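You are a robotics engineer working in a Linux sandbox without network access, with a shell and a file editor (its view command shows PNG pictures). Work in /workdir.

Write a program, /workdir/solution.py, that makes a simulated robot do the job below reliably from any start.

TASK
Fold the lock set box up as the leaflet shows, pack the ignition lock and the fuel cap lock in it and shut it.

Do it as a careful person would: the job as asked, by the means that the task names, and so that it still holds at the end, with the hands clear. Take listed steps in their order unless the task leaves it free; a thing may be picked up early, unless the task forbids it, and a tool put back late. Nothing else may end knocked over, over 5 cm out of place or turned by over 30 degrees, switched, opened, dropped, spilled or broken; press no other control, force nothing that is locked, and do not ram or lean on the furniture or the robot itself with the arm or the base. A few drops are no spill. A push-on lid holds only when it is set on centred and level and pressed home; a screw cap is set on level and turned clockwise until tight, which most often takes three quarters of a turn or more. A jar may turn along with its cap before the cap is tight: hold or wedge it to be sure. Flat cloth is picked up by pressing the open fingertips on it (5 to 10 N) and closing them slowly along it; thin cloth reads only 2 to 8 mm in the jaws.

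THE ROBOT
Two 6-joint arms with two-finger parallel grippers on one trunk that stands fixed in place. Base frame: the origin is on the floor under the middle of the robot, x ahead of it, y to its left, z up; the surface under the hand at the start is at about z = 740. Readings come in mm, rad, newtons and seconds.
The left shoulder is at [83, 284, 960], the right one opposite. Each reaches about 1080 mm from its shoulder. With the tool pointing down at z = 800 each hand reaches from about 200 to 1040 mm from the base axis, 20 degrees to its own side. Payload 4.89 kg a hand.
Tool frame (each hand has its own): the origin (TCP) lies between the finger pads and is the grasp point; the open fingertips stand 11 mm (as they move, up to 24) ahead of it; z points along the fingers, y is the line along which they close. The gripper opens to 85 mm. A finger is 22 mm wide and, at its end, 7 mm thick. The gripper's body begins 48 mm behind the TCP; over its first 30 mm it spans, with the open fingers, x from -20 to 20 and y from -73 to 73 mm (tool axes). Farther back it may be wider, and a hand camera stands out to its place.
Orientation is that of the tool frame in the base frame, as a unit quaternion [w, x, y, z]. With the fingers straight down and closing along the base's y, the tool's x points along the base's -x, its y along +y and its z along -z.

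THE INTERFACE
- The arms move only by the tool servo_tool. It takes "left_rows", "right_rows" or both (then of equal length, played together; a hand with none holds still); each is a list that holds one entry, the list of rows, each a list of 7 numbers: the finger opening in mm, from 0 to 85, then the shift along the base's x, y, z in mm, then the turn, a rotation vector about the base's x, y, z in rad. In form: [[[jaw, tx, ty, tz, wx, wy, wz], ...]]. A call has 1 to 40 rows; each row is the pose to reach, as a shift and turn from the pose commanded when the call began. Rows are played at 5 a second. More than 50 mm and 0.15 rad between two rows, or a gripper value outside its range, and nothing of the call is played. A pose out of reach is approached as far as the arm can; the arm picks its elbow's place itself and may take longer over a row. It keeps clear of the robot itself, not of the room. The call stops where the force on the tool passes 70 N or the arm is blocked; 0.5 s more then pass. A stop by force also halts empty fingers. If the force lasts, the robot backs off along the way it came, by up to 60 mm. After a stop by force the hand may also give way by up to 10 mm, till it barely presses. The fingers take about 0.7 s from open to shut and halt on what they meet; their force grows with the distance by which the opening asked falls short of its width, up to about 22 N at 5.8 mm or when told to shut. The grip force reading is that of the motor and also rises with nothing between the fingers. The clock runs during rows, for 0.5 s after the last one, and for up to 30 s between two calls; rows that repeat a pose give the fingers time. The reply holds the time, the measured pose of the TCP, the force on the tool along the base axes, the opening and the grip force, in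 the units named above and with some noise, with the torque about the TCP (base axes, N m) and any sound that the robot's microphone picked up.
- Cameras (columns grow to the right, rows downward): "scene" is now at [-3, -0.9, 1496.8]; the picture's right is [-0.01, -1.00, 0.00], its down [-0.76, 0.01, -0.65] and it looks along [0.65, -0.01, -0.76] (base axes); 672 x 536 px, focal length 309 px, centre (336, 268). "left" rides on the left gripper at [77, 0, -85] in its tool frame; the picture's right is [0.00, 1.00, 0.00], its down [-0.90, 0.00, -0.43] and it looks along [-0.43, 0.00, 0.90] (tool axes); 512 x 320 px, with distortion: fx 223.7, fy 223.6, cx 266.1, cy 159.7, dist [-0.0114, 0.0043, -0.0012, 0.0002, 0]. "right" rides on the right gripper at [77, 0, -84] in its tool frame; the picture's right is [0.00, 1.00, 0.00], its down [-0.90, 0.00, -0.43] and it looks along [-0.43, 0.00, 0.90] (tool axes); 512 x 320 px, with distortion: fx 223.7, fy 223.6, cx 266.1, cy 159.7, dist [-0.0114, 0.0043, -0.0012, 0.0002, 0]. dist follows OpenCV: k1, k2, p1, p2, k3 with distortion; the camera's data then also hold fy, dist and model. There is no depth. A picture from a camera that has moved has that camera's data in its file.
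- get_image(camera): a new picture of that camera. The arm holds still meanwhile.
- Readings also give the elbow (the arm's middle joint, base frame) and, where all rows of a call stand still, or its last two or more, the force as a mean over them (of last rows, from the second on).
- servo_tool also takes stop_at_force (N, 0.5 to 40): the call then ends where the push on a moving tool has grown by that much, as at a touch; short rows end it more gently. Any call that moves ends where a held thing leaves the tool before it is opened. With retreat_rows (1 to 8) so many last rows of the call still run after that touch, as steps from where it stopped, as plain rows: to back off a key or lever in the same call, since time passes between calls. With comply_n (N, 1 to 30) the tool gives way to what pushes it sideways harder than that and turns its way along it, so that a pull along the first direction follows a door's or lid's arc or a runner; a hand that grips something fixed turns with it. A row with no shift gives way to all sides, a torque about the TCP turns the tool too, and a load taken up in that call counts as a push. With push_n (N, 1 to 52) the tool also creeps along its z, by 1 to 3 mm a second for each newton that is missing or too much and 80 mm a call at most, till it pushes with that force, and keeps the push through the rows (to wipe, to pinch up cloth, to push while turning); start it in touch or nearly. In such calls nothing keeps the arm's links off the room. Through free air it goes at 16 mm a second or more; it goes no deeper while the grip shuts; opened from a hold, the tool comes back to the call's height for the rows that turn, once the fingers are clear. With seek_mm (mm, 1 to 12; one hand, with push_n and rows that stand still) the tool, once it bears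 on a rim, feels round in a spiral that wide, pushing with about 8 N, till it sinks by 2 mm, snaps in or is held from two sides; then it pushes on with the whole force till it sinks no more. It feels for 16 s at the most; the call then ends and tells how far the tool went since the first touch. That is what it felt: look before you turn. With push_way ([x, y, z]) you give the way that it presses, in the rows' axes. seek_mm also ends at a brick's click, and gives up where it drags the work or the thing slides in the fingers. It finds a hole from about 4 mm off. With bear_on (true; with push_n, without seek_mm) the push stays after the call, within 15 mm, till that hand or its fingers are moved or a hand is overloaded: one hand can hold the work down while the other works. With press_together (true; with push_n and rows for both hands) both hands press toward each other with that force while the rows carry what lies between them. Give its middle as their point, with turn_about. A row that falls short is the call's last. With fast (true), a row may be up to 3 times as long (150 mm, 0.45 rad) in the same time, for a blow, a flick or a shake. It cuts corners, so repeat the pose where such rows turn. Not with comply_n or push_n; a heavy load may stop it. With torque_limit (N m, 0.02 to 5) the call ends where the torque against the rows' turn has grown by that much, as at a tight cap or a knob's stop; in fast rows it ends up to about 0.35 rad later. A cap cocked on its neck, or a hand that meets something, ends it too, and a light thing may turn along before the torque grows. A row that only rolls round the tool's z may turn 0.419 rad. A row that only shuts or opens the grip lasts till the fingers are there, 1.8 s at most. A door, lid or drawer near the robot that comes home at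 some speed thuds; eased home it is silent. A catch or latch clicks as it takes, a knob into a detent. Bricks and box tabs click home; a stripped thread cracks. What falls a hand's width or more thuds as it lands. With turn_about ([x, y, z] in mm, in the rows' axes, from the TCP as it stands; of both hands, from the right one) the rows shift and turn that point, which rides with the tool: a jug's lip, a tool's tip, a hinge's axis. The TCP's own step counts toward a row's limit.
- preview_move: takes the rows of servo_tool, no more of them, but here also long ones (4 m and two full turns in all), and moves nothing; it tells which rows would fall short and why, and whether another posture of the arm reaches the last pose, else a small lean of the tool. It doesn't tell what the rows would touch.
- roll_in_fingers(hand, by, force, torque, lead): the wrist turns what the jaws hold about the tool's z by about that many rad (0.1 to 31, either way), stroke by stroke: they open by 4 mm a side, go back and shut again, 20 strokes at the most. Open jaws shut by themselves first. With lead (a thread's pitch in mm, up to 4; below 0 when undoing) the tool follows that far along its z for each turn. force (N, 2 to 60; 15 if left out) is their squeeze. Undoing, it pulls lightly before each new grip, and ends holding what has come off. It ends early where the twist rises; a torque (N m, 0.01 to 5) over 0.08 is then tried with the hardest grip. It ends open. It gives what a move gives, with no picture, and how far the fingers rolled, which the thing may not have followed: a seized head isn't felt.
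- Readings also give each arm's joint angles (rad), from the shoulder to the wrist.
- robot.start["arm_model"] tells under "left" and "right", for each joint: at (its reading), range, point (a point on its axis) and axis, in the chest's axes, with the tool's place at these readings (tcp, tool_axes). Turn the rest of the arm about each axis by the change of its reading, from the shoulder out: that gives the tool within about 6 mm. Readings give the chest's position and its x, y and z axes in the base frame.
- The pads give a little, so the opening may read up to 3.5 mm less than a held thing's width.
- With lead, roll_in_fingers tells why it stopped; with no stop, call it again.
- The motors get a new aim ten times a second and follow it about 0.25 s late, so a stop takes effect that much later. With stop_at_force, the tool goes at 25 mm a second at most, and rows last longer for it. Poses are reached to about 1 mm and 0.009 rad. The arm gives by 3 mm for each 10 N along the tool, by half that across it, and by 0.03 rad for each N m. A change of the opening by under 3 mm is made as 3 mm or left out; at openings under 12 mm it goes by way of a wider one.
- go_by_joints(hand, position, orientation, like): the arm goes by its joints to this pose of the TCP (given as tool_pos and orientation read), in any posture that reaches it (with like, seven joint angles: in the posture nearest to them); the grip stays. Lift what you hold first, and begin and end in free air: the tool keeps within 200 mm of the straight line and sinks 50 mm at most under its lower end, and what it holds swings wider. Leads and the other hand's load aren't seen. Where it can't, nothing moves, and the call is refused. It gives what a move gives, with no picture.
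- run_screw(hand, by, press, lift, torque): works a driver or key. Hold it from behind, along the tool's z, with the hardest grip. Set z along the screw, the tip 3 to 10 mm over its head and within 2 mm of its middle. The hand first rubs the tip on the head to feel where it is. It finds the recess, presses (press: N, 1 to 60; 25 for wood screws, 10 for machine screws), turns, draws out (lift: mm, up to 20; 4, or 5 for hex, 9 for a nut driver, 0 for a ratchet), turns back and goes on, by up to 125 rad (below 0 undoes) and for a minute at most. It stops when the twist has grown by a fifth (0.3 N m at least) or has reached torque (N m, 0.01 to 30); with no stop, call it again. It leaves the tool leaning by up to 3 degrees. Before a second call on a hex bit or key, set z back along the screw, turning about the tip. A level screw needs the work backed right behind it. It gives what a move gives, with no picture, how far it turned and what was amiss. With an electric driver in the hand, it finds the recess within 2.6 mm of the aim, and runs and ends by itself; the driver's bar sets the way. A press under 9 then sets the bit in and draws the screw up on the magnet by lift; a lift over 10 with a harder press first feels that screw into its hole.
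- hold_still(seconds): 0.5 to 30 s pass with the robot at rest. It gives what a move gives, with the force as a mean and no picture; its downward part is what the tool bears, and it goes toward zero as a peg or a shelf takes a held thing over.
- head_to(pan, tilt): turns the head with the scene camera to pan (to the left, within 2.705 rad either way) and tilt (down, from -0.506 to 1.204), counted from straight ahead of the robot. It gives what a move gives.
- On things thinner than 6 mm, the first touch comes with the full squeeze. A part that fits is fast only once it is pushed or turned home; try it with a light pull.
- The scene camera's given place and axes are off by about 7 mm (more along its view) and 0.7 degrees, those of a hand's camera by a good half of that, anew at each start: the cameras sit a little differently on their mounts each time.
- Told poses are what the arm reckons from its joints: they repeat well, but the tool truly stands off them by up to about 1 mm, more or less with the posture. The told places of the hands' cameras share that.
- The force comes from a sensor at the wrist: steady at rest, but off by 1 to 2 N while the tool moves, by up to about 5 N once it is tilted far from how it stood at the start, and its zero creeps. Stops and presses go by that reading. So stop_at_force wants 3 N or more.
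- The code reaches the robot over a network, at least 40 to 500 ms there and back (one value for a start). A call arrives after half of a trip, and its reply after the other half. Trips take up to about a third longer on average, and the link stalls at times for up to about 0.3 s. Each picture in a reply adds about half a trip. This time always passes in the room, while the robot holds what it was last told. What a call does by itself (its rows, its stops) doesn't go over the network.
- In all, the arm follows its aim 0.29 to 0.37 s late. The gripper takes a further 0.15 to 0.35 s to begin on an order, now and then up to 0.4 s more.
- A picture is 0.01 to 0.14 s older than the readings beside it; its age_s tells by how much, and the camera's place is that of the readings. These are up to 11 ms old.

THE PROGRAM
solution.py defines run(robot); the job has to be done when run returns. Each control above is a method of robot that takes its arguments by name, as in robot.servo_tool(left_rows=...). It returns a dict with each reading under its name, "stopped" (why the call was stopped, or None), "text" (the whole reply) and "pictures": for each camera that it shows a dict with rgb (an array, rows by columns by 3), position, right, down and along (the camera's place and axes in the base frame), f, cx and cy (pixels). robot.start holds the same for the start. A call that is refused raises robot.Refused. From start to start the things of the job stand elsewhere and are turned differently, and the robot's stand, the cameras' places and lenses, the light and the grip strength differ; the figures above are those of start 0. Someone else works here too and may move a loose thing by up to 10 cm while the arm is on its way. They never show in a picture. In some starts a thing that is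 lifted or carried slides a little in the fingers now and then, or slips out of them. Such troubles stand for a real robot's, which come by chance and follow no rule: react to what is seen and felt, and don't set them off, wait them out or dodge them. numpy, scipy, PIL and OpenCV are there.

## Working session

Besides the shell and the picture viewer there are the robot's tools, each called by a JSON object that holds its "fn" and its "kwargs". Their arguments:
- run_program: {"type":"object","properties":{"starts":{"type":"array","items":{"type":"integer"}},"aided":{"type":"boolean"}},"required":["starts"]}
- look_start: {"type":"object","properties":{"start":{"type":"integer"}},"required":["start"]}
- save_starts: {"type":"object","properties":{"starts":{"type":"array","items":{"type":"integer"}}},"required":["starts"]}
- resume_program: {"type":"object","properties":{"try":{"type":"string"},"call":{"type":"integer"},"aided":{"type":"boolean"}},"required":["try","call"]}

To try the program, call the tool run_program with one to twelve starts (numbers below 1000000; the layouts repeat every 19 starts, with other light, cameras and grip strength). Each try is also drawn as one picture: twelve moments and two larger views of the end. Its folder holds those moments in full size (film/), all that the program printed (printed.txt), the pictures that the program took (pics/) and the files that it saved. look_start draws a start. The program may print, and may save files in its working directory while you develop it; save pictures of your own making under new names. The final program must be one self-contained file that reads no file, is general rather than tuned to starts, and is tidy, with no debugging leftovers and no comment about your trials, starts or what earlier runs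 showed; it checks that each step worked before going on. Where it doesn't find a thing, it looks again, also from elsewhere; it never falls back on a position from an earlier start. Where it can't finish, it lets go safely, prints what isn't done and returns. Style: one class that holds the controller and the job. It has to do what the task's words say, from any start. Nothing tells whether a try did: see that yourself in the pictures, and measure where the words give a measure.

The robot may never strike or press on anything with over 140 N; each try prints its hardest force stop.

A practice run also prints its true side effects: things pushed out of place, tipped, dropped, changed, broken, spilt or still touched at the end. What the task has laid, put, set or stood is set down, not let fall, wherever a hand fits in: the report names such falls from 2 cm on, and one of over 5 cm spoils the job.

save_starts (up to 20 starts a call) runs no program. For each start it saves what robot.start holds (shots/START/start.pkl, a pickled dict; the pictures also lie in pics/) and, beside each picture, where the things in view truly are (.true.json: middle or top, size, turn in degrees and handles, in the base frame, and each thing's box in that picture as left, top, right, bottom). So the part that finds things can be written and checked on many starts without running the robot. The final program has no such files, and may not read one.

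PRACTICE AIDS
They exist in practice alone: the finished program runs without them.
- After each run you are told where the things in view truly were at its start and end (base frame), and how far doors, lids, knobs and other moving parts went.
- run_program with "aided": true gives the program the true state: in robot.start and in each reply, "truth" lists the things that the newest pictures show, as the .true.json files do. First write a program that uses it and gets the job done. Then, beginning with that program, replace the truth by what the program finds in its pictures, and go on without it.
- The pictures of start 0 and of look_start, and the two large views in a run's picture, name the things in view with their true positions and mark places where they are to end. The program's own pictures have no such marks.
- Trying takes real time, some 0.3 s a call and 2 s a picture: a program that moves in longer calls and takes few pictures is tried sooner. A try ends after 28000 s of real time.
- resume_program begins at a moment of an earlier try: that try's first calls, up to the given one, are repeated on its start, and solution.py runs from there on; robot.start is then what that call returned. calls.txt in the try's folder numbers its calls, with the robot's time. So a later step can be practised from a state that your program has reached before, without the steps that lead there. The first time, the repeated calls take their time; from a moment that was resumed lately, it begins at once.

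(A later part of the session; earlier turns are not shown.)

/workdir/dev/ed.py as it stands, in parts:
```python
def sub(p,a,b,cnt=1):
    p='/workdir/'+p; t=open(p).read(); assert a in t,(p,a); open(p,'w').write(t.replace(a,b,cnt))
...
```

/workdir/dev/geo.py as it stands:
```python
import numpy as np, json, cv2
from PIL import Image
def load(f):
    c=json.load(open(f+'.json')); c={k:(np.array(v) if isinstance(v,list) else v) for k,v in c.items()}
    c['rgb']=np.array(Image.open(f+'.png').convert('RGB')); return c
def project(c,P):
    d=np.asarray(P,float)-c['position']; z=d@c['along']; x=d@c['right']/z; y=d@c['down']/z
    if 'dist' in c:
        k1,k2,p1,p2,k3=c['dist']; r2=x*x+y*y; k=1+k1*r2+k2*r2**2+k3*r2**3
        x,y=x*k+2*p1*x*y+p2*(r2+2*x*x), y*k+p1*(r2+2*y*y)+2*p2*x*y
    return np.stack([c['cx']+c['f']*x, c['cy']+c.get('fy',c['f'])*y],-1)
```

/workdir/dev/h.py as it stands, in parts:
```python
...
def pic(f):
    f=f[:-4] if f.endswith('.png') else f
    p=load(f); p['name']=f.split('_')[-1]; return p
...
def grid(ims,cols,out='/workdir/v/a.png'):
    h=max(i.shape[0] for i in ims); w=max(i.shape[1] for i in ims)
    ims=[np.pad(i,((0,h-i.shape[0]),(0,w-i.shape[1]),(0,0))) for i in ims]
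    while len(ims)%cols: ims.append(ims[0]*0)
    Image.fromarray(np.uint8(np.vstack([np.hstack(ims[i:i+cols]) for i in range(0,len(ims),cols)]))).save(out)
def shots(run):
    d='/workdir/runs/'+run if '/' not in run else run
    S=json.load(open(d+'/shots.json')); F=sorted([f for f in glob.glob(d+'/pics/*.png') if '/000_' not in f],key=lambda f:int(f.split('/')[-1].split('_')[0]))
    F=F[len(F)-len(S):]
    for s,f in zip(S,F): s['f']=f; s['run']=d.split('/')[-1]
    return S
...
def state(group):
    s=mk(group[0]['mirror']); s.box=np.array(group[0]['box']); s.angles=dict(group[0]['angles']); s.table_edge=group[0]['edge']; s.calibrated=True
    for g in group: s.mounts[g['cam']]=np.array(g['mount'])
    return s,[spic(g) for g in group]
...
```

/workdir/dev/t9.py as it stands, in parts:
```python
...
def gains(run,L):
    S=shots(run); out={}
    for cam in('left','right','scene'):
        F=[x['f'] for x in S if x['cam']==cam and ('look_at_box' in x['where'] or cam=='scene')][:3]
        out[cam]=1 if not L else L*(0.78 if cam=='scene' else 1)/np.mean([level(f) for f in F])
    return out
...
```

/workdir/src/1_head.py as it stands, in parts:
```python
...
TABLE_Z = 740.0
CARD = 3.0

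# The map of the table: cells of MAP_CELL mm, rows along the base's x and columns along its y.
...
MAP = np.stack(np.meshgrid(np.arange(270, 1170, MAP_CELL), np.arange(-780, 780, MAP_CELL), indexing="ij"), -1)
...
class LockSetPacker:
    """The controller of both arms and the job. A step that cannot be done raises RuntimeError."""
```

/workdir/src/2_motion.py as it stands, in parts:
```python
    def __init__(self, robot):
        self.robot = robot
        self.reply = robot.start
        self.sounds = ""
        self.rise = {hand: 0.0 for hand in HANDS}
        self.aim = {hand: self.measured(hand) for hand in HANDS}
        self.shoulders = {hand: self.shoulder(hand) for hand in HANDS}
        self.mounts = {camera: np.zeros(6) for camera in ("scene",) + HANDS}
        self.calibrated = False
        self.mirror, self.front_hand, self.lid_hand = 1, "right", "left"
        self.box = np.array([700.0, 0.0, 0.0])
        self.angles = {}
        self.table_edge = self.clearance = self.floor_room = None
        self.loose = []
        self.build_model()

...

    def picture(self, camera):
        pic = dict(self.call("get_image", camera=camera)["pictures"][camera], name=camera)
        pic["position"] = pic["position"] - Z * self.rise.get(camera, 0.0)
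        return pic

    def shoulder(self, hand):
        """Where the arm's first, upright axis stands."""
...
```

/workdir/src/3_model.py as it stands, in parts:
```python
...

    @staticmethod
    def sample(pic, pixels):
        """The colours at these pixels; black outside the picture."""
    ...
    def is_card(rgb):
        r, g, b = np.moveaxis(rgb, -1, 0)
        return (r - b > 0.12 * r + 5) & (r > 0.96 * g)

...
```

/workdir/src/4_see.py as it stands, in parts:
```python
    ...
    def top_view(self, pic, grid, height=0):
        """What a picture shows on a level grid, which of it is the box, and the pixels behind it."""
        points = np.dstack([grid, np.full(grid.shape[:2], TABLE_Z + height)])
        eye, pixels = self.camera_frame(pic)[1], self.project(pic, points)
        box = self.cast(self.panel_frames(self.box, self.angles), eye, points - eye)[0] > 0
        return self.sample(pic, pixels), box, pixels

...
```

```bash
cd /workdir && cat dev/t9.py dev/h.py dev/devlog.py dev/mont.py; cat sm; ls runs/057_start828010 runs/057_start828010/pics | head -60; cat runs/057_start828010/printed.txt | head -60
```

```text
exec(open('/workdir/dev/h.py').read())
# all vision under changed exposure: t9.py LEVEL RUN...
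def level(f):
    im=np.float32(Image.open(f).convert('RGB'))[:200]; r,g,b=np.moveaxis(im,-1,0); m=(g>r+4)&(g>b)&(g>40); return np.median(g[m])
def gains(run,L):
    S=shots(run); out={}
    for cam in('left','right','scene'):
        F=[x['f'] for x in S if x['cam']==cam and ('look_at_box' in x['where'] or cam=='scene')][:3]
        out[cam]=1 if not L else L*(0.78 if cam=='scene' else 1)/np.mean([level(f) for f in F])
    return out
def st(group,K):
    s,P=state(group)
    for p in P: p['rgb']=np.uint8(np.clip(p['rgb']*K[p['name']],0,255))
    return s,P
if __name__=='__main__':
  L=float(sys.argv[1])
  for run in sum([sorted(glob.glob('/workdir/runs/'+a)) for a in sys.argv[2:]],[]):
    K=gains(run,L); S=shots(run); o=run.split('/')[-1][:15].ljust(16)
    C=[x for x in S if 'calibrate' in x['where']][-6:]; s,P=st(C,K); ref={x['cam']:np.array(x['mount']) for x in S}
    pose,ag=s.fit_box(P,s.box,list(s.panels),calibrate=True); mounts=dict(s.mounts)
    o+=f" cal {ag:.2f} {abs(err(s,pose,C[0]['true'])).max():.1f} insp"
    A=[];E=[];FL=[]
    for g in groups(run):
        if len(g)!=2 or g[0]['true'] is None or 'locate_box' in g[0]['where']: continue
        s,P=st(g,K); s.mounts.update(left=mounts['left'],right=mounts['right'])
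        pose,ag=s.fit_box(P,s.box,s.flat_panels(),windows=(10,5,3,2)); A.append(ag); E.append(abs(err(s,pose,g[0]['true'])).max())
        if 'fold_until_done' in g[0]['where']:
            s.box=pose; T=true_angles(g[1]); a=s.angles
            names=['wing-','wing+','flap'] if 'flap' in a else ['back ear+','back ear-'] if 'back ear+' in a else ['front ear+','front ear-'] if 'front ear+' in a else ['side+','side-']
            for n in names:
                if n not in T: continue
                if n=='flap': FL.append((s.measure_angle(P,n)-T[n],1))
                else: an,sc=s.flute_angle(P,n); FL.append((an-T[n],sc))
    FL=np.array(FL); o+=f" {min(A):.2f} {max(E):.1f} ang {FL[:,0].min():.0f}..{FL[:,0].max():.0f} sc {FL[:,1].min():.2f}"
    for sh in S:
        w=' '.join(sh['where'])
        if sh['true'] is None or sh['edge'] is None or not sh['where']: continue
        if 'slide_blank' in w: continue
        s,(p,)=st([sh],K); s.box=np.array(sh['true'])
        if sh['cam']=='scene':
            if sh['n']<5: continue
            s.map_table(p)
            for k,t in sh['locks'].items():
                d=min([np.linalg.norm(b['middle']-t['centre'][:2]) for b in s.loose]+[999])
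                if d>16 and np.linalg.norm(np.array(t['centre'][:2])-s.box[:2])>100: o+=f" SCENE{sh['n']}{k[:3]}{d:.0f}"
            if len(s.loose)>2: o+=f" EXTRA{sh['n']}"
            if abs(s.table_edge-sh['edge'])>4: o+=f" EDGE{sh['n']}"
        elif 'lid_is_down' in w:
            s.look_from=lambda x:[p]; s.stand_aside=lambda *a:0; s.front_hand=s.lid_hand='left'; s.box=np.array(sh['box'])
            if not s.lid_is_down(): o+=' LID'
        elif 'examine' in w or 'grasp' in w:
            c=[(np.linalg.norm(s.project(p,np.array(t['centre']))-[266,110]),k) for k,t in sh['locks'].items()]
            if not c or min(c)[0]>100: continue
            k=min(c)[1]; c=np.array(sh['locks'][k]['centre'][:2]); f=s.see_locks(p,c)
            d=np.linalg.norm(f[k]['middle']-c) if k in f else 999
            if d>8: o+=f" {'EX' if 'examine' in w else 'GR'}{sh['n']}{k[:3]}{d:.0f}"
    for g in groups(run):
        if 'pack_locks' not in g[0]['where'] or len(g)!=2: continue
        s,P=st(g,K); s.choose_way_round(); seen={}
        for p in sorted(P,key=lambda p:p['name']==s.front_hand): seen.update(s.see_locks(p,s.in_base((0,50),s.box)))
        ins={k for k,v in seen.items() if s.in_tray(v)}; tr={k for k,t in g[1]['locks'].items() if np.linalg.norm(np.array(t['centre'][:2])-s.box[:2])<70}
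        if ins!=tr: o+=f" TRAY{g[0]['n']}{[k[:3] for k in ins]}{[k[:3] for k in tr]}"
    print(o,flush=True)
import sys,glob,json,time,os; sys.path.insert(0,'/workdir/dev')
from geo import load
from PIL import Image
src=''.join(open(f).read() for f in sorted(glob.glob('/workdir/src/[0-9]*.py')))
exec(compile(src,'solution','exec'))
np.set_printoptions(precision=2,suppress=True,linewidth=200)
def mk(m=1):
    s=LockSetPacker.__new__(LockSetPacker); s.build_model(); s.mirror=m; s.angles={}; s.calibrated=False; s.shoulders={'left':np.array([60,420.]),'right':np.array([60,-420.])}
    s.mounts={k:np.zeros(6) for k in('left','right','scene')}; return s
def pic(f):
    f=f[:-4] if f.endswith('.png') else f
    p=load(f); p['name']=f.split('_')[-1]; return p
def draw(s,p,pose,names=None,k=2,angles=None):
    im=cv2.resize(p['rgb'],None,fx=k,fy=k,interpolation=cv2.INTER_CUBIC); fr=s.panel_frames(pose,s.angles if angles is None else angles)
    P,_=s.edge_points(fr,s.camera_frame(p)[1],names or list(s.panels))
    for q in s.project(p,P): cv2.circle(im,tuple(np.int32((q+.5)*k-.5+.5)),1,(255,0,0),-1)
    return im
def grid(ims,cols,out='/workdir/v/a.png'):
    h=max(i.shape[0] for i in ims); w=max(i.shape[1] for i in ims)
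    ims=[np.pad(i,((0,h-i.shape[0]),(0,w-i.shape[1]),(0,0))) for i in ims]
    while len(ims)%cols: ims.append(ims[0]*0)
    Image.fromarray(np.uint8(np.vstack([np.hstack(ims[i:i+cols]) for i in range(0,len(ims),cols)]))).save(out)
def shots(run):
    d='/workdir/runs/'+run if '/' not in run else run
    S=json.load(open(d+'/shots.json')); F=sorted([f for f in glob.glob(d+'/pics/*.png') if '/000_' not in f],key=lambda f:int(f.split('/')[-1].split('_')[0]))
    F=F[len(F)-len(S):]
    for s,f in zip(S,F): s['f']=f; s['run']=d.split('/')[-1]
    return S
def spic(s):
    p=pic(s['f']); p['position']=p['position']-Z*s['rise']; return p
NAMES={'F':'front','T':'rim','I':'inner','B':'back','Lid':'lid','Fl':'flap'}
def true_angles(sh):
    m=sh['mirror']; A={}
    for k,v in sh['ang'].items():
        if k in NAMES: A[NAMES[k]]=v
        else: A[{'s':'side','f':'front ear','b':'back ear','w':'wing'}[k[1]]+('+' if (k[0]=='R')==(m>0) else '-')]=v
    return A
def state(group):
    s=mk(group[0]['mirror']); s.box=np.array(group[0]['box']); s.angles=dict(group[0]['angles']); s.table_edge=group[0]['edge']; s.calibrated=True
    for g in group: s.mounts[g['cam']]=np.array(g['mount'])
    return s,[spic(g) for g in group]
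def groups(run,where='inspect'):
    S=[s for s in shots(run) if where in s['where']]; G=[]
    for s in S:
        if G and s['n']==G[-1][-1]['n']+1: G[-1].append(s)
        else: G.append([s])
    return G
def err(s,pose,true):
    d=(np.array(true)-pose)[:2]@s.box_axes(pose)[0][:2,:2]; return np.array([*d,wrap(true[2]-pose[2])])
def drawmatch(s,p,pose,names,window=5,k=3):
    im=cv2.resize(p['rgb'],None,fx=k,fy=k,interpolation=cv2.INTER_CUBIC); fr=s.panel_frames(pose,s.angles)
    P,_=s.edge_points(fr,s.camera_frame(p)[1],names); f,px,n,c=s.match_outline(p,fr,names,window)
    for q in s.project(p,P)[f]: cv2.circle(im,tuple(np.int32((q+.5)*k)),1,(255,0,0),-1)
    for q in px: cv2.circle(im,tuple(np.int32((q+.5)*k)),1,(0,0,255),-1)
    return im


# ---- development only
import json, sys, traceback
np.set_printoptions(precision=1,suppress=True,linewidth=200)
LOG=open('log.txt','w')
def log(*a): print(*a,file=LOG); LOG.flush()
SHORT={'left side':'Ls','right side':'Rs','left front ear':'Lf','right front ear':'Rf','left back ear':'Lb','right back ear':'Rb','front wall':'F','wall top':'T','inner wall':'I','back wall':'B','lid':'Lid','left lid wing':'Lw','right lid wing':'Rw','lid flap':'Fl'}
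REF={'left side':(-91.5,0),'right side':(91.5,0),'front wall':(0,-69.1),'back wall':(0,69.1),'lid':(0,117),'lid flap':(0,245.2),'left lid wing':(-86.9,181.3),'right lid wing':(86.9,181.3),'wall top':(0,-117)}
class Dev(LockSetPacker):
    n=0; truth={}; shots=[]
    def true_box(s):
        t=s.truth; b=t.get('lock set box')
        if not b: return None
        now=lambda k: abs(t.get('lock set box '+k,{}).get('now',9))<1
        A=[(0,0)];Q=[b['centre'][:2]]
        for k,v in REF.items():
            if 'lock set box '+k not in t or (k=='wall top' and not now('front wall')) or ('lid' in k and not now('back wall')) or ('lid ' in k and not now('lid')): continue
            A.append(v);Q.append(t['lock set box '+k]['pivot'][:2])
        A=np.array(A,float)@[1,1j];Q=np.array(Q)@[1,1j]
        a=np.angle(np.sum((Q-Q.mean())*np.conj(A-A.mean()))) if len(A)>2 else np.radians(b['yaw'])
        c=Q.mean()-A.mean()*np.exp(1j*a); return np.array([c.real,c.imag,np.degrees(a)])
    def call(s,name,**kw):
        r=LockSetPacker.call(s,name,**kw); s.n+=1
        if r.get('truth'): s.truth={t['name']:t for t in r['truth']}
        f=sys._getframe(1); st=[]
        while f:
            if f.f_code.co_name not in('call','go','move','shift','<listcomp>','<lambda>','run','wait','both','wrapped','picture') and f.f_globals is globals(): st.append(f'{f.f_code.co_name}:{f.f_lineno}' if not st else f.f_code.co_name)
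            f=f.f_back
        o=f"{s.n} {'<'.join(st[:2])}"
        tb=s.true_box(); ang={SHORT[k[13:]]:v['now'] for k,v in s.truth.items() if 'now' in v}
        if name=='get_image':
            o+=' PIC '+kw['camera']
            s.shots.append(dict(n=s.n,cam=kw['camera'],where=st,box=list(s.box),true=None if tb is None else list(tb),ang=ang,angles=dict(s.angles),mirror=s.mirror,mount=list(s.mounts[kw['camera']]),rise=s.rise.get(kw['camera'],0),edge=s.table_edge,locks={k:v for k,v in s.truth.items() if k in LOCKS},tool=None if kw['camera']=='scene' else [np.array(x).tolist() for x in s.measured(kw['camera'])]))
            json.dump(s.shots,open('shots.json','w'))
        elif name!='head_to':
            for h,l in((s.lid_hand,'L'),(s.front_hand,'F')):
                if s.tip(h)[2]<125: o+=f" {l}{s.tip(h).round(1)}f{s.force(h).round(0).astype(int)}w{s.opening(h):.0f}"
        if tb is not None:
            d=(tb-s.box)[:2]@s.box_axes(s.box)[0][:2,:2]; o+=f" box({d[0]:.1f},{d[1]:.1f},{wrap(tb[2]-s.box[2]):.1f})"+(f"t{s.truth['lock set box']['tilt']}" if s.truth['lock set box']['tilt'] else '')
        o+=' '+' '.join(f"{k}={v:.0f}" for k,v in sorted(ang.items()) if abs(v)>.7)
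        for h in HANDS:
            if name=='get_image' and np.linalg.norm(s.measured(h)[0]-s.aim[h][0])>3: o+=f' DRIFT {h} {s.measured(h)[0]-s.aim[h][0]}'
        if name=='get_image' or 'transfer' in st or 'grasp' in ''.join(st): o+=''.join(f" {k[:3]}{np.round(v['centre']).astype(int)}" for k,v in s.truth.items() if k in LOCKS)
        if r.get('stopped'): o+=' STOP '+r['stopped'][:110]
        for l in r['text'].split('\n'):
            if any(w in l for w in('heard','short')): o+=' | '+l[:150]
        log(re.sub(r'\[ +','[',re.sub(r' +',' ',o))); return r
def _wrap(name):
    fn=getattr(LockSetPacker,name)
    def wrapped(s,*a,**k):
        r=fn(s,*a,**k)
        def short(x):
            if isinstance(x,dict): return {k[:3]:short(v) for k,v in x.items() if k not in('points','name')} if 'rgb' not in x else 'pic'
            if isinstance(x,(list,tuple)): return [short(v) for v in (x if len(x)<8 else x[-1:])]
            if isinstance(x,np.ndarray): return x.round(1).tolist() if x.size<7 else '.'
            return round(float(x),2) if isinstance(x,(float,np.floating)) else x
        log('   #',name,short(r), a[1] if name in('measure_angle','flute_angle') else short(s.loose) if name=='map_table' else short(s.rise) if name=='feel_table' else short(s.mounts) if name=='calibrate' else '',s.table_edge if name=='map_table' else ''); return r
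    setattr(Dev,name,wrapped)
for _n in ('fit_box','plan_slide','see_locks','lid_is_down','map_table','feel_table','calibrate','pry','measure_angle','flute_angle','in_hand','lid_state','locks_inside'):
    if hasattr(LockSetPacker,_n): _wrap(_n)
def run(robot):
    d=Dev(robot)
    try: d.run()
    except Exception: log(traceback.format_exc()); print(traceback.format_exc()[-600:])
    log('time',d.reply['time'])
    if robot.start.get('truth'): d.picture('scene')
import sys,glob,os,cv2,numpy as np
rows=[]
for d in sorted(glob.glob('/workdir/runs/'+sys.argv[1]+'*'),key=lambda d:int(d.split('start')[1])):
    P=sorted(glob.glob(d+'/pics/*.png'))
    hand=[p for p in P if 'scene' not in p]
    last=hand[-1]; side=last.split('_')[-1]
    tray=[p for p in hand[-3:-1] if p.endswith(side)][0]
    a=cv2.imread(tray)[0:230,130:400]; b=cv2.imread(last)[0:230,130:400]
    F=sorted(glob.glob(d+'/film/*')); F=[f for f in F if 'scene' in f or True]
    t=np.hstack([a,b]); cv2.putText(t,d.split('start')[1],(4,16),0,.6,(0,255,255),2); rows.append(t)
while len(rows)%3: rows.append(rows[0]*0)
cv2.imwrite('/workdir/v/m.png',np.vstack([np.hstack(rows[i:i+3]) for i in range(0,len(rows),3)]))
#!/usr/bin/env python3
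# sm RUNPREFIX : one-line summaries of dev logs
import sys,re,glob
for d in sorted(glob.glob('/workdir/runs/'+sys.argv[1]+'*')):
    try: L=open(d+'/log.txt').read().split('\n')
    except Exception: continue
    fit=[float(re.search(r', ([\d.]+)\]',l[l.rindex('],'):]).group(1)) for l in L if '# fit_box' in l]
    ang=' '.join(l.split()[2] for l in L if '# measure_angle' in l)
    fm=max([max(abs(int(x)) for x in m.split()) for l in L for m in re.findall(r'f\[([-\d ]+)\]',l)])
    tuck=[l for l in L if ' tuck_lid' in l]
    tf=max([int(m.split()[2]) for l in tuck for m in re.findall(r' L\[[^\]]*\]f\[([^\]]*)\]',l)]+[0])
    fl=max([int(m) for l in tuck for m in re.findall(r'Fl=(\d+)',l)]+[0])
    n=lambda p: sum(p in l for l in L)
    print(d.split('/')[-1],'fit',min(fit),'ang',ang,'Fmax',fm,'tuck',len(tuck),tf,fl,'free',n('free_tabs'),'slides',n('# plan_slide'),'grasps',n(' grasp:')//5,'lost',n('left the tool'),'drift',n('DRIFT'),'short',n('short'),[l for l in L if l.startswith('time')], open(d+'/printed.txt').read().strip()[-200:].replace('The box is folded, both locks are in it and its lid is shut.','OK'))
runs/057_start828010:
calls.txt
film
film.png
log.txt
pics
printed.txt
shots.json
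solution.py

runs/057_start828010/pics:
000_left.json
000_left.png
000_right.json
000_right.png
000_scene.json
000_scene.png
003_scene.json
003_scene.png
006_left.json
006_left.png
007_right.json
007_right.png
021_right.json
021_right.png
022_left.json
022_left.png
032_scene.json
032_scene.png
035_left.json
035_left.png
036_right.json
036_right.png
041_left.json
041_left.png
044_left.json
044_left.png
046_left.json
046_left.png
052_right.json
052_right.png
054_right.json
054_right.png
057_right.json
057_right.png
062_scene.json
062_scene.png
064_left.json
064_left.png
065_right.json
065_right.png
071_left.json
071_left.png
073_left.json
073_left.png
076_left.json
076_left.png
081_right.json
081_right.png
084_right.json
```

```bash
cd /workdir && grep -n "#" runs/057_start828010/log.txt | head -50; cat > /tmp/a.py <<'E'
exec(open('/workdir/dev/h.py').read())
d='/workdir/runs/057_start828010/pics/'
grid([np.array(Image.open(d+f+'.png').convert('RGB')) for f in ('041_left','044_left','046_left','052_right','054_right','057_right')],3)
E
python3 /tmp/a.py
```

```text
4:   # fit_box [[696.6, -12.6, -123.2], 0.9]  
8:   # fit_box [[712.1, -3.9, -124.5], 0.49]  
9:   # fit_box [[707.0, -3.1, -124.2], 0.91]  
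10:   # fit_box [[707.0, -3.1, -124.2], 0.97]  
11:   # map_table None [{'mid': [813.5, -398.6], 'len': 104.4, 'bre': 60.93, 'hea': 32.3}, {'mid': [866.1, 348.4], 'len': 59.8, 'bre': 49.95, 'hea': 23.13}] 540.0
20:   # feel_table None {'lef': -0.14, 'rig': -0.44} 
21:   # plan_slide [[[711.0, 65.0, -180.0]], {'rig': [[-140, 40], [-1, 0]], 'lef': [[140, 40], [1, 0]]}, [], '.']  
25:   # fit_box [[708.6, -4.2, -124.3], 0.36]  
34:   # fit_box [[706.1, 60.7, -179.7], 0.94]  
38:   # fit_box [[706.1, 60.3, -179.7], 0.64]  
39:   # fit_box [[707.8, 59.9, -179.7], 0.66]  
40:   # fit_box [[707.8, 59.9, -179.7], 0.95]  
41:   # map_table None [{'mid': [815.8, -401.1], 'len': 103.18, 'bre': 59.08, 'hea': 33.62}, {'mid': [868.3, 348.6], 'len': 58.09, 'bre': 48.83, 'hea': 24.4}] 540.0
59:   # fit_box [[709.9, 61.1, -179.5], 0.62]  
60:   # calibrate False {'sce': [-2.2, -0.5, -11.1, 0.4, -0.4, 1.0], 'lef': [-1.8, -0.2, 6.5, 0.0, -0.2, -0.2], 'rig': [1.8, -3.7, 8.3, 0.3, -0.0, -0.0]} 
64:   # fit_box [[707.1, 59.8, -179.6], 0.94]  
68:   # fit_box [[707.4, 60.0, -179.7], 0.6]  
69:   # fit_box [[707.9, 60.6, -179.5], 0.63]  
70:   # fit_box [[707.9, 60.6, -179.5], 0.95]  
71:   # map_table None [{'mid': [815.9, -400.4], 'len': 107.12, 'bre': 59.8, 'hea': 33.69}, {'mid': [867.0, 348.6], 'len': 59.98, 'bre': 49.58, 'hea': 32.42}] 540.0
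89:   # fit_box [[710.0, 61.1, -179.6], 0.63]  
90:   # calibrate False {'sce': [-2.2, -1.2, -10.8, 0.4, -0.4, 0.9], 'lef': [-1.5, 0.0, 6.1, 0.0, -0.1, -0.3], 'rig': [1.5, -3.7, 7.5, 0.1, 0.1, 0.1]} 
94:   # fit_box [[707.4, 60.5, -179.5], 0.94]  
98:   # fit_box [[708.1, 60.6, -179.6], 0.61]  
99:   # fit_box [[708.2, 60.5, -179.6], 0.62]  
100:   # fit_box [[708.2, 60.5, -179.6], 0.95]  
101:   # map_table None [{'mid': [815.5, -400.7], 'len': 107.93, 'bre': 59.94, 'hea': 33.86}, {'mid': [867.4, 349.3], 'len': 60.34, 'bre': 49.09, 'hea': 30.48}] 540.0
119:   # fit_box [[709.9, 61.0, -179.6], 0.64]  
120:   # calibrate False {'sce': [-2.0, -1.1, -10.4, 0.4, -0.4, 0.9], 'lef': [-1.4, -0.2, 6.4, -0.0, -0.2, -0.2], 'rig': [1.4, -3.5, 7.3, 0.1, 0.1, 0.1]} 
124:   # fit_box [[707.8, 60.3, -179.6], 0.94]  
128:   # fit_box [[708.1, 60.4, -179.6], 0.61]  
129:   # fit_box [[708.3, 60.2, -179.6], 0.62]  
130:   # fit_box [[708.3, 60.2, -179.6], 0.95]  
131:   # map_table None [{'mid': [815.5, -400.5], 'len': 106.91, 'bre': 60.57, 'hea': 35.42}, {'mid': [869.3, 349.0], 'len': 57.29, 'bre': 49.55, 'hea': 30.71}] 540.0
149:   # fit_box [[709.9, 60.9, -179.5], 0.61]  
150:   # calibrate False {'sce': [-2.2, -0.7, -10.1, 0.5, -0.4, 0.9], 'lef': [-1.6, 0.0, 6.5, -0.0, -0.2, -0.2], 'rig': [1.6, -3.6, 7.0, 0.1, 0.1, 0.0]} 
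154:   # fit_box [[707.8, 60.1, -179.5], 0.93]  
158:   # fit_box [[708.6, 60.4, -179.7], 0.71]  
159:   # fit_box [[708.1, 60.4, -179.7], 0.72]  
160:   # fit_box [[708.1, 60.4, -179.7], 0.94]  
161:   # map_table None [{'mid': [814.8, -401.6], 'len': 105.55, 'bre': 60.62, 'hea': 33.63}, {'mid': [867.5, 348.5], 'len': 60.42, 'bre': 50.17, 'hea': 17.48}] 540.0
179:   # fit_box [[710.0, 60.9, -179.5], 0.65]  
180:   # calibrate False {'sce': [-3.2, -0.5, -10.8, 0.5, -0.4, 1.0], 'lef': [-1.1, 0.1, 6.7, 0.0, -0.3, -0.2], 'rig': [1.1, -3.9, 7.6, 0.3, 0.2, 0.0]} 
184:   # fit_box [[707.5, 60.4, -179.6], 0.94]  
188:   # fit_box [[708.0, 60.3, -179.7], 0.69]  
189:   # fit_box [[707.9, 60.0, -179.7], 0.7]  
190:   # fit_box [[707.9, 60.0, -179.7], 0.95]  
191:   # map_table None [{'mid': [819.1, -399.3], 'len': 96.6, 'bre': 60.12, 'hea': 30.9}, {'mid': [868.5, 348.7], 'len': 58.47, 'bre': 49.89, 'hea': 17.6}] 540.0
209:   # fit_box [[710.2, 61.1, -179.5], 0.69]  
210:   # calibrate False {'sce': [-3.4, -0.4, -10.5, 0.5, -0.3, 1.0], 'lef': [-2.0, -0.0, 6.4, 0.0, -0.2, -0.1], 'rig': [2.0, -3.7, 7.5, 0.3, -0.0, -0.1]} 
```

View /workdir/v/a.png

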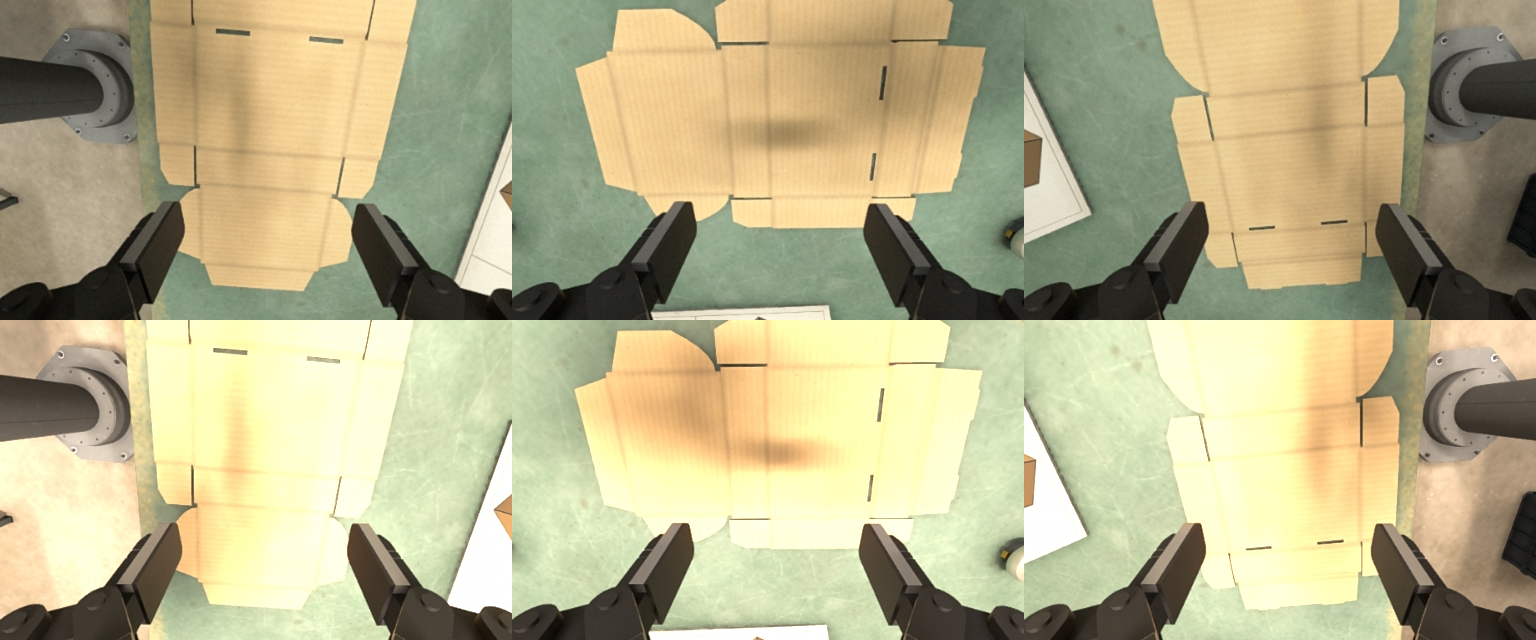

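```bash
cd /workdir && cat > /tmp/a.py <<'E'
exec(open('/workdir/dev/h.py').read())
d='/workdir/runs/057_start828010/pics/'
im=np.array(Image.open(d+'052_right.png').convert('RGB'))
for y in (20,100,180): print(y,[tuple(int(v) for v in im[y,x]) for x in range(340,430,6)])
im=np.array(Image.open(d+'054_right.png').convert('RGB'))
for y in (80,): print(y,[tuple(int(v) for v in im[y,x]) for x in range(440,490,3)])
# distribution of table level over all runs
def level(f):
    im=np.float32(Image.open(f).convert('RGB'))[:200]; r,g,b=np.moveaxis(im,-1,0); m=(g>r+4)&(g>b)&(g>40); return np.median(g[m]), (r>250).mean()
seen={}
for r in sorted(glob.glob('/workdir/runs/04[5-9]*')+glob.glob('/workdir/runs/05*')):
    n=r.split('start')[1]
    if n in seen: continue
    F=sorted(glob.glob(r+'/pics/00[4-9]*left.png')+glob.glob(r+'/pics/00[4-9]*right.png'))[:2]
    if len(F)==2: seen[n]=[level(f) for f in F]
L=np.array(list(seen.values())); print(len(L)); print(np.sort(L[:,:,0].ravel()).astype(int)); print(np.sort(L[:,:,1].ravel())[-15:])
E
python3 /tmp/a.py
```

```text
20 [(254, 255, 223), (255, 255, 225), (254, 254, 227), (255, 255, 229), (255, 255, 228), (255, 254, 226), (255, 255, 228), (255, 254, 225), (255, 255, 225), (255, 255, 226), (254, 255, 224), (255, 254, 225), (228, 238, 195), (236, 248, 203), (235, 246, 203)]
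100 [(255, 255, 220), (255, 254, 217), (255, 255, 214), (255, 255, 228), (255, 255, 226), (255, 255, 223), (255, 255, 219), (254, 255, 217), (255, 255, 217), (210, 219, 178), (218, 228, 187), (219, 229, 187), (222, 231, 189), (217, 223, 183), (216, 224, 183)]
180 [(255, 255, 233), (255, 255, 233), (255, 255, 231), (255, 255, 231), (255, 255, 232), (254, 255, 217), (234, 244, 200), (232, 243, 199), (224, 237, 193), (222, 236, 192), (219, 233, 189), (231, 244, 200), (224, 236, 192), (224, 236, 192), (225, 238, 193)]
80 [(255, 255, 203), (255, 255, 201), (255, 255, 203), (255, 255, 201), (255, 255, 198), (255, 255, 200), (254, 254, 197), (255, 255, 203), (255, 255, 201), (205, 212, 171), (208, 220, 181), (218, 230, 190), (214, 227, 188), (217, 229, 189), (211, 225, 185), (206, 220, 180), (203, 217, 178)]
58
[ 98 101 102 102 103 103 103 103 104 105 105 105 105 106 106 107 107 107 107 108 109 109 110 110 111 111 111 111 112 112 112 113 113 113 114 115 116 116 116 116 118 118 119 119 119 119 119 119 120
 120 121 121 121 122 123 124 124 124 124 124 125 126 127 127 127 128 128 128 129 129 130 131 132 132 133 133 134 134 134 135 135 135 136 136 137 138 139 139 140 140 140 141 141 143 144 145 146 146
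 147 148 148 148 150 151 152 153 154 154 156 158 160 166 174 184 196 199]
[0.03 0.05 0.05 0.07 0.1  0.11 0.13 0.16 0.17 0.18 0.19 0.2  0.23 0.3  0.4 ]
```

```bash
cd /workdir && cat > /tmp/a.py <<'E'
exec(open('/workdir/dev/h.py').read())
# table and card chroma for every camera, from the first look at the box
seen={}
for r in sorted(glob.glob('/workdir/runs/04[0-9]*')+glob.glob('/workdir/runs/05*')):
    n=r.split('start')[1]
    if n in seen: continue
    F=sorted(glob.glob(r+'/pics/00[4-9]*left.png')+glob.glob(r+'/pics/00[4-9]*right.png'))[:2]
    if len(F)!=2: continue
    seen[n]=1
    for f in F:
        im=np.float32(Image.open(f).convert('RGB'))[:190]; r_,g,b=np.moveaxis(im,-1,0)
        t=(g>r_)&(g>b)&(g>40)&(g<250); c=(r_>g*1.04)&(g>b*1.15)&(r_<250)&(r_>60)
        T=np.median(im[t],0); 
        print(n,f[-9:-4],'table',T.astype(int),'r/g %.3f p99 %.3f (r-b-5)/r %.3f'%(np.median((r_/g)[t]),np.percentile((r_/g)[t],99),np.median(((r_-b-5)/r_)[t])),'iscard %.3f'%LockSetPacker.is_card(im)[t].mean(),'card r/g %.2f g/b %.2f'%(np.median((r_/g)[c]),np.median((g/b)[c])))
E
python3 /tmp/a.py 2>/dev/null > /tmp/o.txt; sort -k8 -t' ' /tmp/o.txt | awk '{print}' | python3 -c "
import sys,re
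L=[l.rstrip() for l in sys.stdin]
L.sort(key=lambda l:-float(re.search(r'r/g ([\d.]+) p',l).group(1)))
print(len(L)); print('\n'.join(L[:14])); print('...'); print('\n'.join(L[-6:]))"
```

```text
116
828010 right table [182 195 157] r/g 0.933 p99 0.985 (r-b-5)/r 0.108 iscard 0.089 card r/g 1.21 g/b 1.48
617813 right table [132 144 119] r/g 0.925 p99 0.979 (r-b-5)/r 0.062 iscard 0.004 card r/g 1.25 g/b 1.45
783446 _left table [125 135 110] r/g 0.922 p99 0.967 (r-b-5)/r 0.078 iscard 0.008 card r/g 1.26 g/b 1.49
274472 right table [133 147 125] r/g 0.911 p99 0.951 (r-b-5)/r 0.029 iscard 0.003 card r/g 1.23 g/b 1.40
630405 right table [142 156 135] r/g 0.911 p99 0.976 (r-b-5)/r 0.016 iscard 0.004 card r/g 1.22 g/b 1.38
274472 _left table [110 122 103] r/g 0.910 p99 0.967 (r-b-5)/r 0.027 iscard 0.003 card r/g 1.24 g/b 1.40
44560 _left table [ 93 102  81] r/g 0.910 p99 0.978 (r-b-5)/r 0.076 iscard 0.020 card r/g 1.27 g/b 1.53
1918 _left table [104 115  97] r/g 0.908 p99 0.963 (r-b-5)/r 0.019 iscard 0.002 card r/g 1.25 g/b 1.42
531295 _left table [ 99 111  95] r/g 0.901 p99 0.982 (r-b-5)/r 0.000 iscard 0.001 card r/g 1.24 g/b 1.37
128209 _left table [ 92 102  81] r/g 0.900 p99 0.957 (r-b-5)/r 0.067 iscard 0.008 card r/g 1.25 g/b 1.53
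21112 right table [124 138 118] r/g 0.897 p99 0.988 (r-b-5)/r 0.007 iscard 0.026 card r/g 1.22 g/b 1.39
783446 right table [106 117  95] r/g 0.897 p99 0.955 (r-b-5)/r 0.048 iscard 0.006 card r/g 1.24 g/b 1.48
675414 _left table [119 134 115] r/g 0.894 p99 0.949 (r-b-5)/r 0.000 iscard 0.003 card r/g 1.23 g/b 1.38
779431 right table [109 123 103] r/g 0.893 p99 0.969 (r-b-5)/r 0.009 iscard 0.004 card r/g 1.23 g/b 1.43
...
594073 _left table [108 135 117] r/g 0.803 p99 0.970 (r-b-5)/r -0.128 iscard 0.004 card r/g 1.12 g/b 1.38
1900 _left table [121 151 136] r/g 0.800 p99 0.963 (r-b-5)/r -0.169 iscard 0.002 card r/g 1.11 g/b 1.31
901460 right table [ 93 117 112] r/g 0.798 p99 0.960 (r-b-5)/r -0.253 iscard 0.000 card r/g 1.12 g/b 1.24
684013 _left table [144 182 175] r/g 0.790 p99 0.939 (r-b-5)/r -0.248 iscard 0.001 card r/g 1.09 g/b 1.25
1914 _left table [ 79 101  92] r/g 0.780 p99 0.959 (r-b-5)/r -0.229 iscard 0.003 card r/g 1.09 g/b 1.30
493338 _left table [ 95 123 107] r/g 0.770 p99 0.983 (r-b-5)/r -0.212 iscard 0.006 card r/g 1.07 g/b 1.35
```

```bash
cd /workdir && grep -n '"rgb"' src/*.py; cat dev/ed.py; cat > /tmp/a.py <<'E'
exec(open('/workdir/dev/h.py').read())
seen={}; R={'scene':[],'hand':[]}
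for r in sorted(glob.glob('/workdir/runs/04[0-9]*')+glob.glob('/workdir/runs/05*')):
    n=r.split('start')[1]
    if n in seen: continue
    F=sorted(glob.glob(r+'/pics/00[1-9]*.png'))[:3]
    if len(F)!=3: continue
    seen[n]=1
    for f in F:
        raw=np.float32(Image.open(f).convert('RGB')); r_,g,b=np.moveaxis(raw,-1,0)
        t=(g>r_)&(g>40)&(g<250)&(2*g-r_-b>0.06*raw.sum(-1))
        T=np.median(raw[t],0); rgb=raw*np.array([108,127,110])/T; R_,G,B=np.moveaxis(rgb,-1,0)
        c=(R_>G*1.05)&(G>B*1.25)&(r_<250)&(R_>100)
        if 'scene' in f: c[:120]=0; c[300:]=0; c[:,:230]=0; c[:,440:]=0
        else: c[190:]=0
        R['scene' if 'scene' in f else 'hand'].append([t.mean(),*T,np.median((R_/B)[c]),np.median((G/B)[c]),np.median(R_[c])])
for k,v in R.items(): print(k,len(v)); print(np.percentile(v,[0,5,50,95,100],axis=0))
E
python3 /tmp/a.py 2>/dev/null
```

```text
src/3_model.py:86:        return cv2.remap(np.float32(pic["rgb"]), pixels[..., 0], pixels[..., 1], cv2.INTER_LINEAR)
def sub(p,a,b,cnt=1):
    p='/workdir/'+p; t=open(p).read(); assert a in t,(p,a); open(p,'w').write(t.replace(a,b,cnt))
def between(p,a,b,new):
    p='/workdir/'+p; t=open(p).read(); i=t.index(a); j=t.index(b,i) if b else len(t); open(p,'w').write(t[:i]+new+t[j:])
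scene 58
[[  0.05  81.    92.    73.     1.44   1.31 155.84]
 [  0.08  86.7   98.    85.7    1.47   1.33 165.18]
 [  0.11 109.   126.   108.     1.56   1.35 218.62]
 [  0.28 136.3  157.15 136.15   1.67   1.47 249.07]
 [  0.32 155.   172.   149.     1.74   1.51 253.24]]
hand 116
[[  0.34  80.    98.    80.     1.55   1.33 142.23]
 [  0.38  86.   102.    86.     1.57   1.34 179.42]
 [  0.46 102.   120.   104.5    1.62   1.37 201.2 ]
 [  0.52 133.5  154.25 141.25   1.65   1.39 232.31]
 [  0.55 183.   196.   176.     1.68   1.41 249.06]]
```

```bash
cd /workdir && python3 - <<'E'
exec(open('dev/ed.py').read())
sub('src/1_head.py','''CARD = 3.0
''','''TABLE_COLOUR = np.array([104.0, 122.0, 105.0])
CARD = 3.0
CARD_TINT = np.array([1.62, 1.37, 1.0])
''')
sub('src/1_head.py','''        self.calibrated = False
''','''        self.gains = {}
        self.calibrated = False
''') if 'self.calibrated = False' in open('src/1_head.py').read() else sub('src/2_motion.py','''        self.calibrated = False
''','''        self.gains = {}
        self.calibrated = False
''')
f='src/1_head.py' if 'def picture' in open('src/1_head.py').read() else 'src/2_motion.py'
sub(f,'''self.rise.get(camera, 0.0)
        return pic
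''','''self.rise.get(camera, 0.0)
        pic["rgb"] = self.true_colours(pic)
        return pic
''')
sub('src/3_model.py','''    @staticmethod
    def is_card(rgb):''','''    def true_colours(self, pic):
        """The picture without its camera's exposure and colour cast, as the first sight of the table shows them."""
        if pic["name"] not in self.gains:
            top = self.top_view(pic, MAP[100:200:2, 110:410:2])[0]
            table = top[(top.argmax(-1) == 1) & (top[..., 1] > 40) & (top[..., 1] < 250)]
            if len(table) > 300:
                self.gains[pic["name"]] = TABLE_COLOUR / np.median(table, axis=0)
        rgb = pic["rgb"] * self.gains.get(pic["name"], 1.0)
        # Brightly lit card burns out in red and green, while its blue still tells how bright it is.
        burnt = (pic["rgb"] > 250) & (pic["rgb"][..., 2:] < 250)
        return np.float32(np.where(burnt, np.maximum(rgb, rgb[..., 2:] * CARD_TINT), rgb))

    @staticmethod
    def is_card(rgb):''')
sub('src/3_model.py','''cv2.remap(np.float32(pic["rgb"]), pixels''','''cv2.remap(np.float32(pic["rgb"]), pixels''')
sub('dev/h.py','s.calibrated=False;','s.calibrated=False; s.gains={}; s.box=np.array([700.,0,0]);')
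t=open('dev/t9.py').read()
t=t.replace('''def st(group,K):
    s,P=state(group)
    for p in P: p['rgb']=np.uint8(np.clip(p['rgb']*K[p['name']],0,255))
    return s,P''','''G={}
def st(group,K):
    s,P=state(group); s.gains=G
    for p in P:
        p['rgb']=np.uint8(np.clip(p['rgb']*K[p['name']]*CAST,0,255))
        if not os.environ.get('OLD'): p['rgb']=s.true_colours(p)
    return s,P
CAST=np.array(eval(os.environ.get('CAST','1,1,1')))''')
t=t.replace('''K=gains(run,L); S=shots(run);''','''K=gains(run,L); S=shots(run); G.clear(); [st([x],K) for x in S[:3]];''')
open('dev/t9.py','w').write(t)
E
nproc; ls -d runs/04[89]* runs/05[2357]* | tr '\n' ' '
(for L in 0 200 220; do python3 dev/t9.py $L '053*' '049*190[0-4]' '057*' > /tmp/n$L.txt 2>&1 & done; OLD=1 python3 dev/t9.py 0 '053*' '049*190[0-4]' '057*' > /tmp/o0.txt 2>&1; wait); for f in o0 n0 n200 n220; do echo == $f; cat /tmp/$f.txt; done
```

```text
2
runs/048_start5 runs/049_start1900 runs/049_start1901 runs/049_start1902 runs/049_start1904 runs/049_start1907 runs/049_start1909 runs/049_start1913 runs/049_start1914 runs/049_start1916 runs/049_start1918 runs/052_start110230 runs/052_start1904 runs/052_start529629 runs/053_start110230 runs/053_start155192 runs/053_start225836 runs/053_start529629 runs/053_start763675 runs/055_start822308 runs/057_start828010 == o0
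053_start110230  cal 0.85 0.9 insp 0.88 1.0 ang -5..1 sc 0.14
053_start155192  cal 0.92 1.6 insp 0.94 1.6 ang -4..0 sc 0.15
053_start225836  cal 0.91 0.4 insp 0.85 0.7 ang -4..0 sc 0.15 GR237ign999 GR249ign999 GR278ign999 GR290ign999
053_start529629  cal 0.87 1.2 insp 0.88 1.6 ang -6..-1 sc 0.05
053_start763675  cal 0.88 0.9 insp 0.89 1.2 ang -6..-1 sc 0.10
049_start1900    cal 0.88 1.2 insp 0.92 1.8 ang -5..1 sc 0.13
049_start1901    cal 0.93 1.6 insp 0.92 1.7 ang -5..-1 sc 0.13 SCENE45ign17
049_start1902    cal 0.88 0.8 insp 0.84 1.0 ang -6..-1 sc 0.07 GR19fue9
049_start1904    cal 0.88 0.9 insp 0.86 1.2 ang -6..-1 sc 0.10
Traceback (most recent call last):
  File "/workdir/dev/t9.py", line 38, in <module>
    FL=np.array(FL); o+=f" {min(A):.2f} {max(E):.1f} ang {FL[:,0].min():.0f}..{FL[:,0].max():.0f} sc {FL[:,1].min():.2f}"
                            ~~~^^^
ValueError: min() iterable argument is empty
== n0
053_start110230  cal 0.84 1.0 insp 0.82 1.0 ang -5..1 sc 0.13 EXTRA217 EXTRA237
053_start155192  cal 0.90 1.6 insp 0.93 1.6 ang -4..0 sc 0.15
053_start225836  cal 0.89 0.4 insp 0.85 0.8 ang -5..-0 sc 0.15 GR237ign999 GR249ign999 GR278ign999 GR290ign999
053_start529629  cal 0.88 1.3 insp 0.86 1.7 ang -6..-1 sc 0.05
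053_start763675  cal 0.86 0.9 insp 0.89 1.2 ang -7..-1 sc 0.11
049_start1900    cal 0.86 1.5 insp 0.90 2.0 ang -5..1 sc 0.12
049_start1901    cal 0.90 1.6 insp 0.92 1.7 ang -5..-1 sc 0.13 SCENE45ign17
049_start1902    cal 0.89 0.7 insp 0.87 0.9 ang -6..-1 sc 0.08 GR19fue9
049_start1904    cal 0.86 0.9 insp 0.87 1.2 ang -6..-1 sc 0.10
Traceback (most recent call last):
  File "/workdir/dev/t9.py", line 38, in <module>
    FL=np.array(FL); o+=f" {min(A):.2f} {max(E):.1f} ang {FL[:,0].min():.0f}..{FL[:,0].max():.0f} sc {FL[:,1].min():.2f}"
                            ~~~^^^
ValueError: min() iterable argument is empty
== n200
053_start110230  cal 0.79 1.1 insp 0.78 1.3 ang -4..1 sc 0.13
053_start155192  cal 0.71 1.6 insp 0.79 1.6 ang -5..0 sc 0.17
053_start225836  cal 0.89 0.3 insp 0.83 0.6 ang -5..-0 sc 0.20 GR237ign999 GR249ign999 GR278ign999 GR290ign999
053_start529629  cal 0.87 0.8 insp 0.85 1.1 ang -6..-1 sc 0.05
053_start763675  cal 0.79 0.8 insp 0.84 1.2 ang -5..-1 sc 0.10
049_start1900    cal 0.82 1.4 insp 0.87 1.8 ang -4..1 sc 0.12
049_start1901    cal 0.82 1.6 insp 0.93 2.0 ang -5..0 sc 0.12 SCENE31ign16 SCENE45ign17
049_start1902    cal 0.84 1.0 insp 0.78 1.0 ang -8..-1 sc 0.09 GR19fue9
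049_start1904    cal 0.85 0.9 insp 0.86 1.3 ang -6..-1 sc 0.09
Traceback (most recent call last):
  File "/workdir/dev/t9.py", line 38, in <module>
    FL=np.array(FL); o+=f" {min(A):.2f} {max(E):.1f} ang {FL[:,0].min():.0f}..{FL[:,0].max():.0f} sc {FL[:,1].min():.2f}"
                            ~~~^^^
ValueError: min() iterable argument is empty
== n220
053_start110230  cal 0.49 1.0 insp 0.52 3.3 ang -9..1 sc 0.08
053_start155192  cal 0.53 1.8 insp 0.39 1.8 ang -6..1 sc 0.15 EXTRA25 TRAY190['ign'][]
053_start225836  cal 0.71 0.4 insp 0.57 0.6 ang -4..0 sc 0.21 EXTRA31 EXTRA45 EXTRA215 EXTRA232 GR237ign999 EXTRA244 GR249ign999 EXTRA256 EXTRA273 GR278ign999 EXTRA285 GR290ign999 TRAY269['ign'][]
053_start529629  cal 0.77 0.8 insp 0.50 1.6 ang -6..0 sc 0.07
053_start763675  cal 0.36 1.1 insp 0.50 1.8 ang -9..0 sc 0.08
049_start1900    cal 0.59 1.4 insp 0.59 1.9 ang -4..0 sc 0.11
049_start1901    cal 0.69 1.7 insp 0.76 1.9 ang -7..-1 sc 0.08 SCENE45ign16 EXTRA212 EXTRA232
049_start1902    cal 0.73 1.1 insp 0.68 1.4 ang -6..-0 sc 0.09 GR19fue9
049_start1904    cal 0.66 0.8 insp 0.69 1.3 ang -6..-1 sc 0.09
Traceback (most recent call last):
  File "/workdir/dev/t9.py", line 38, in <module>
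    FL=np.array(FL); o+=f" {min(A):.2f} {max(E):.1f} ang {FL[:,0].min():.0f}..{FL[:,0].max():.0f} sc {FL[:,1].min():.2f}"
                            ~~~^^^
ValueError: min() iterable argument is empty
```

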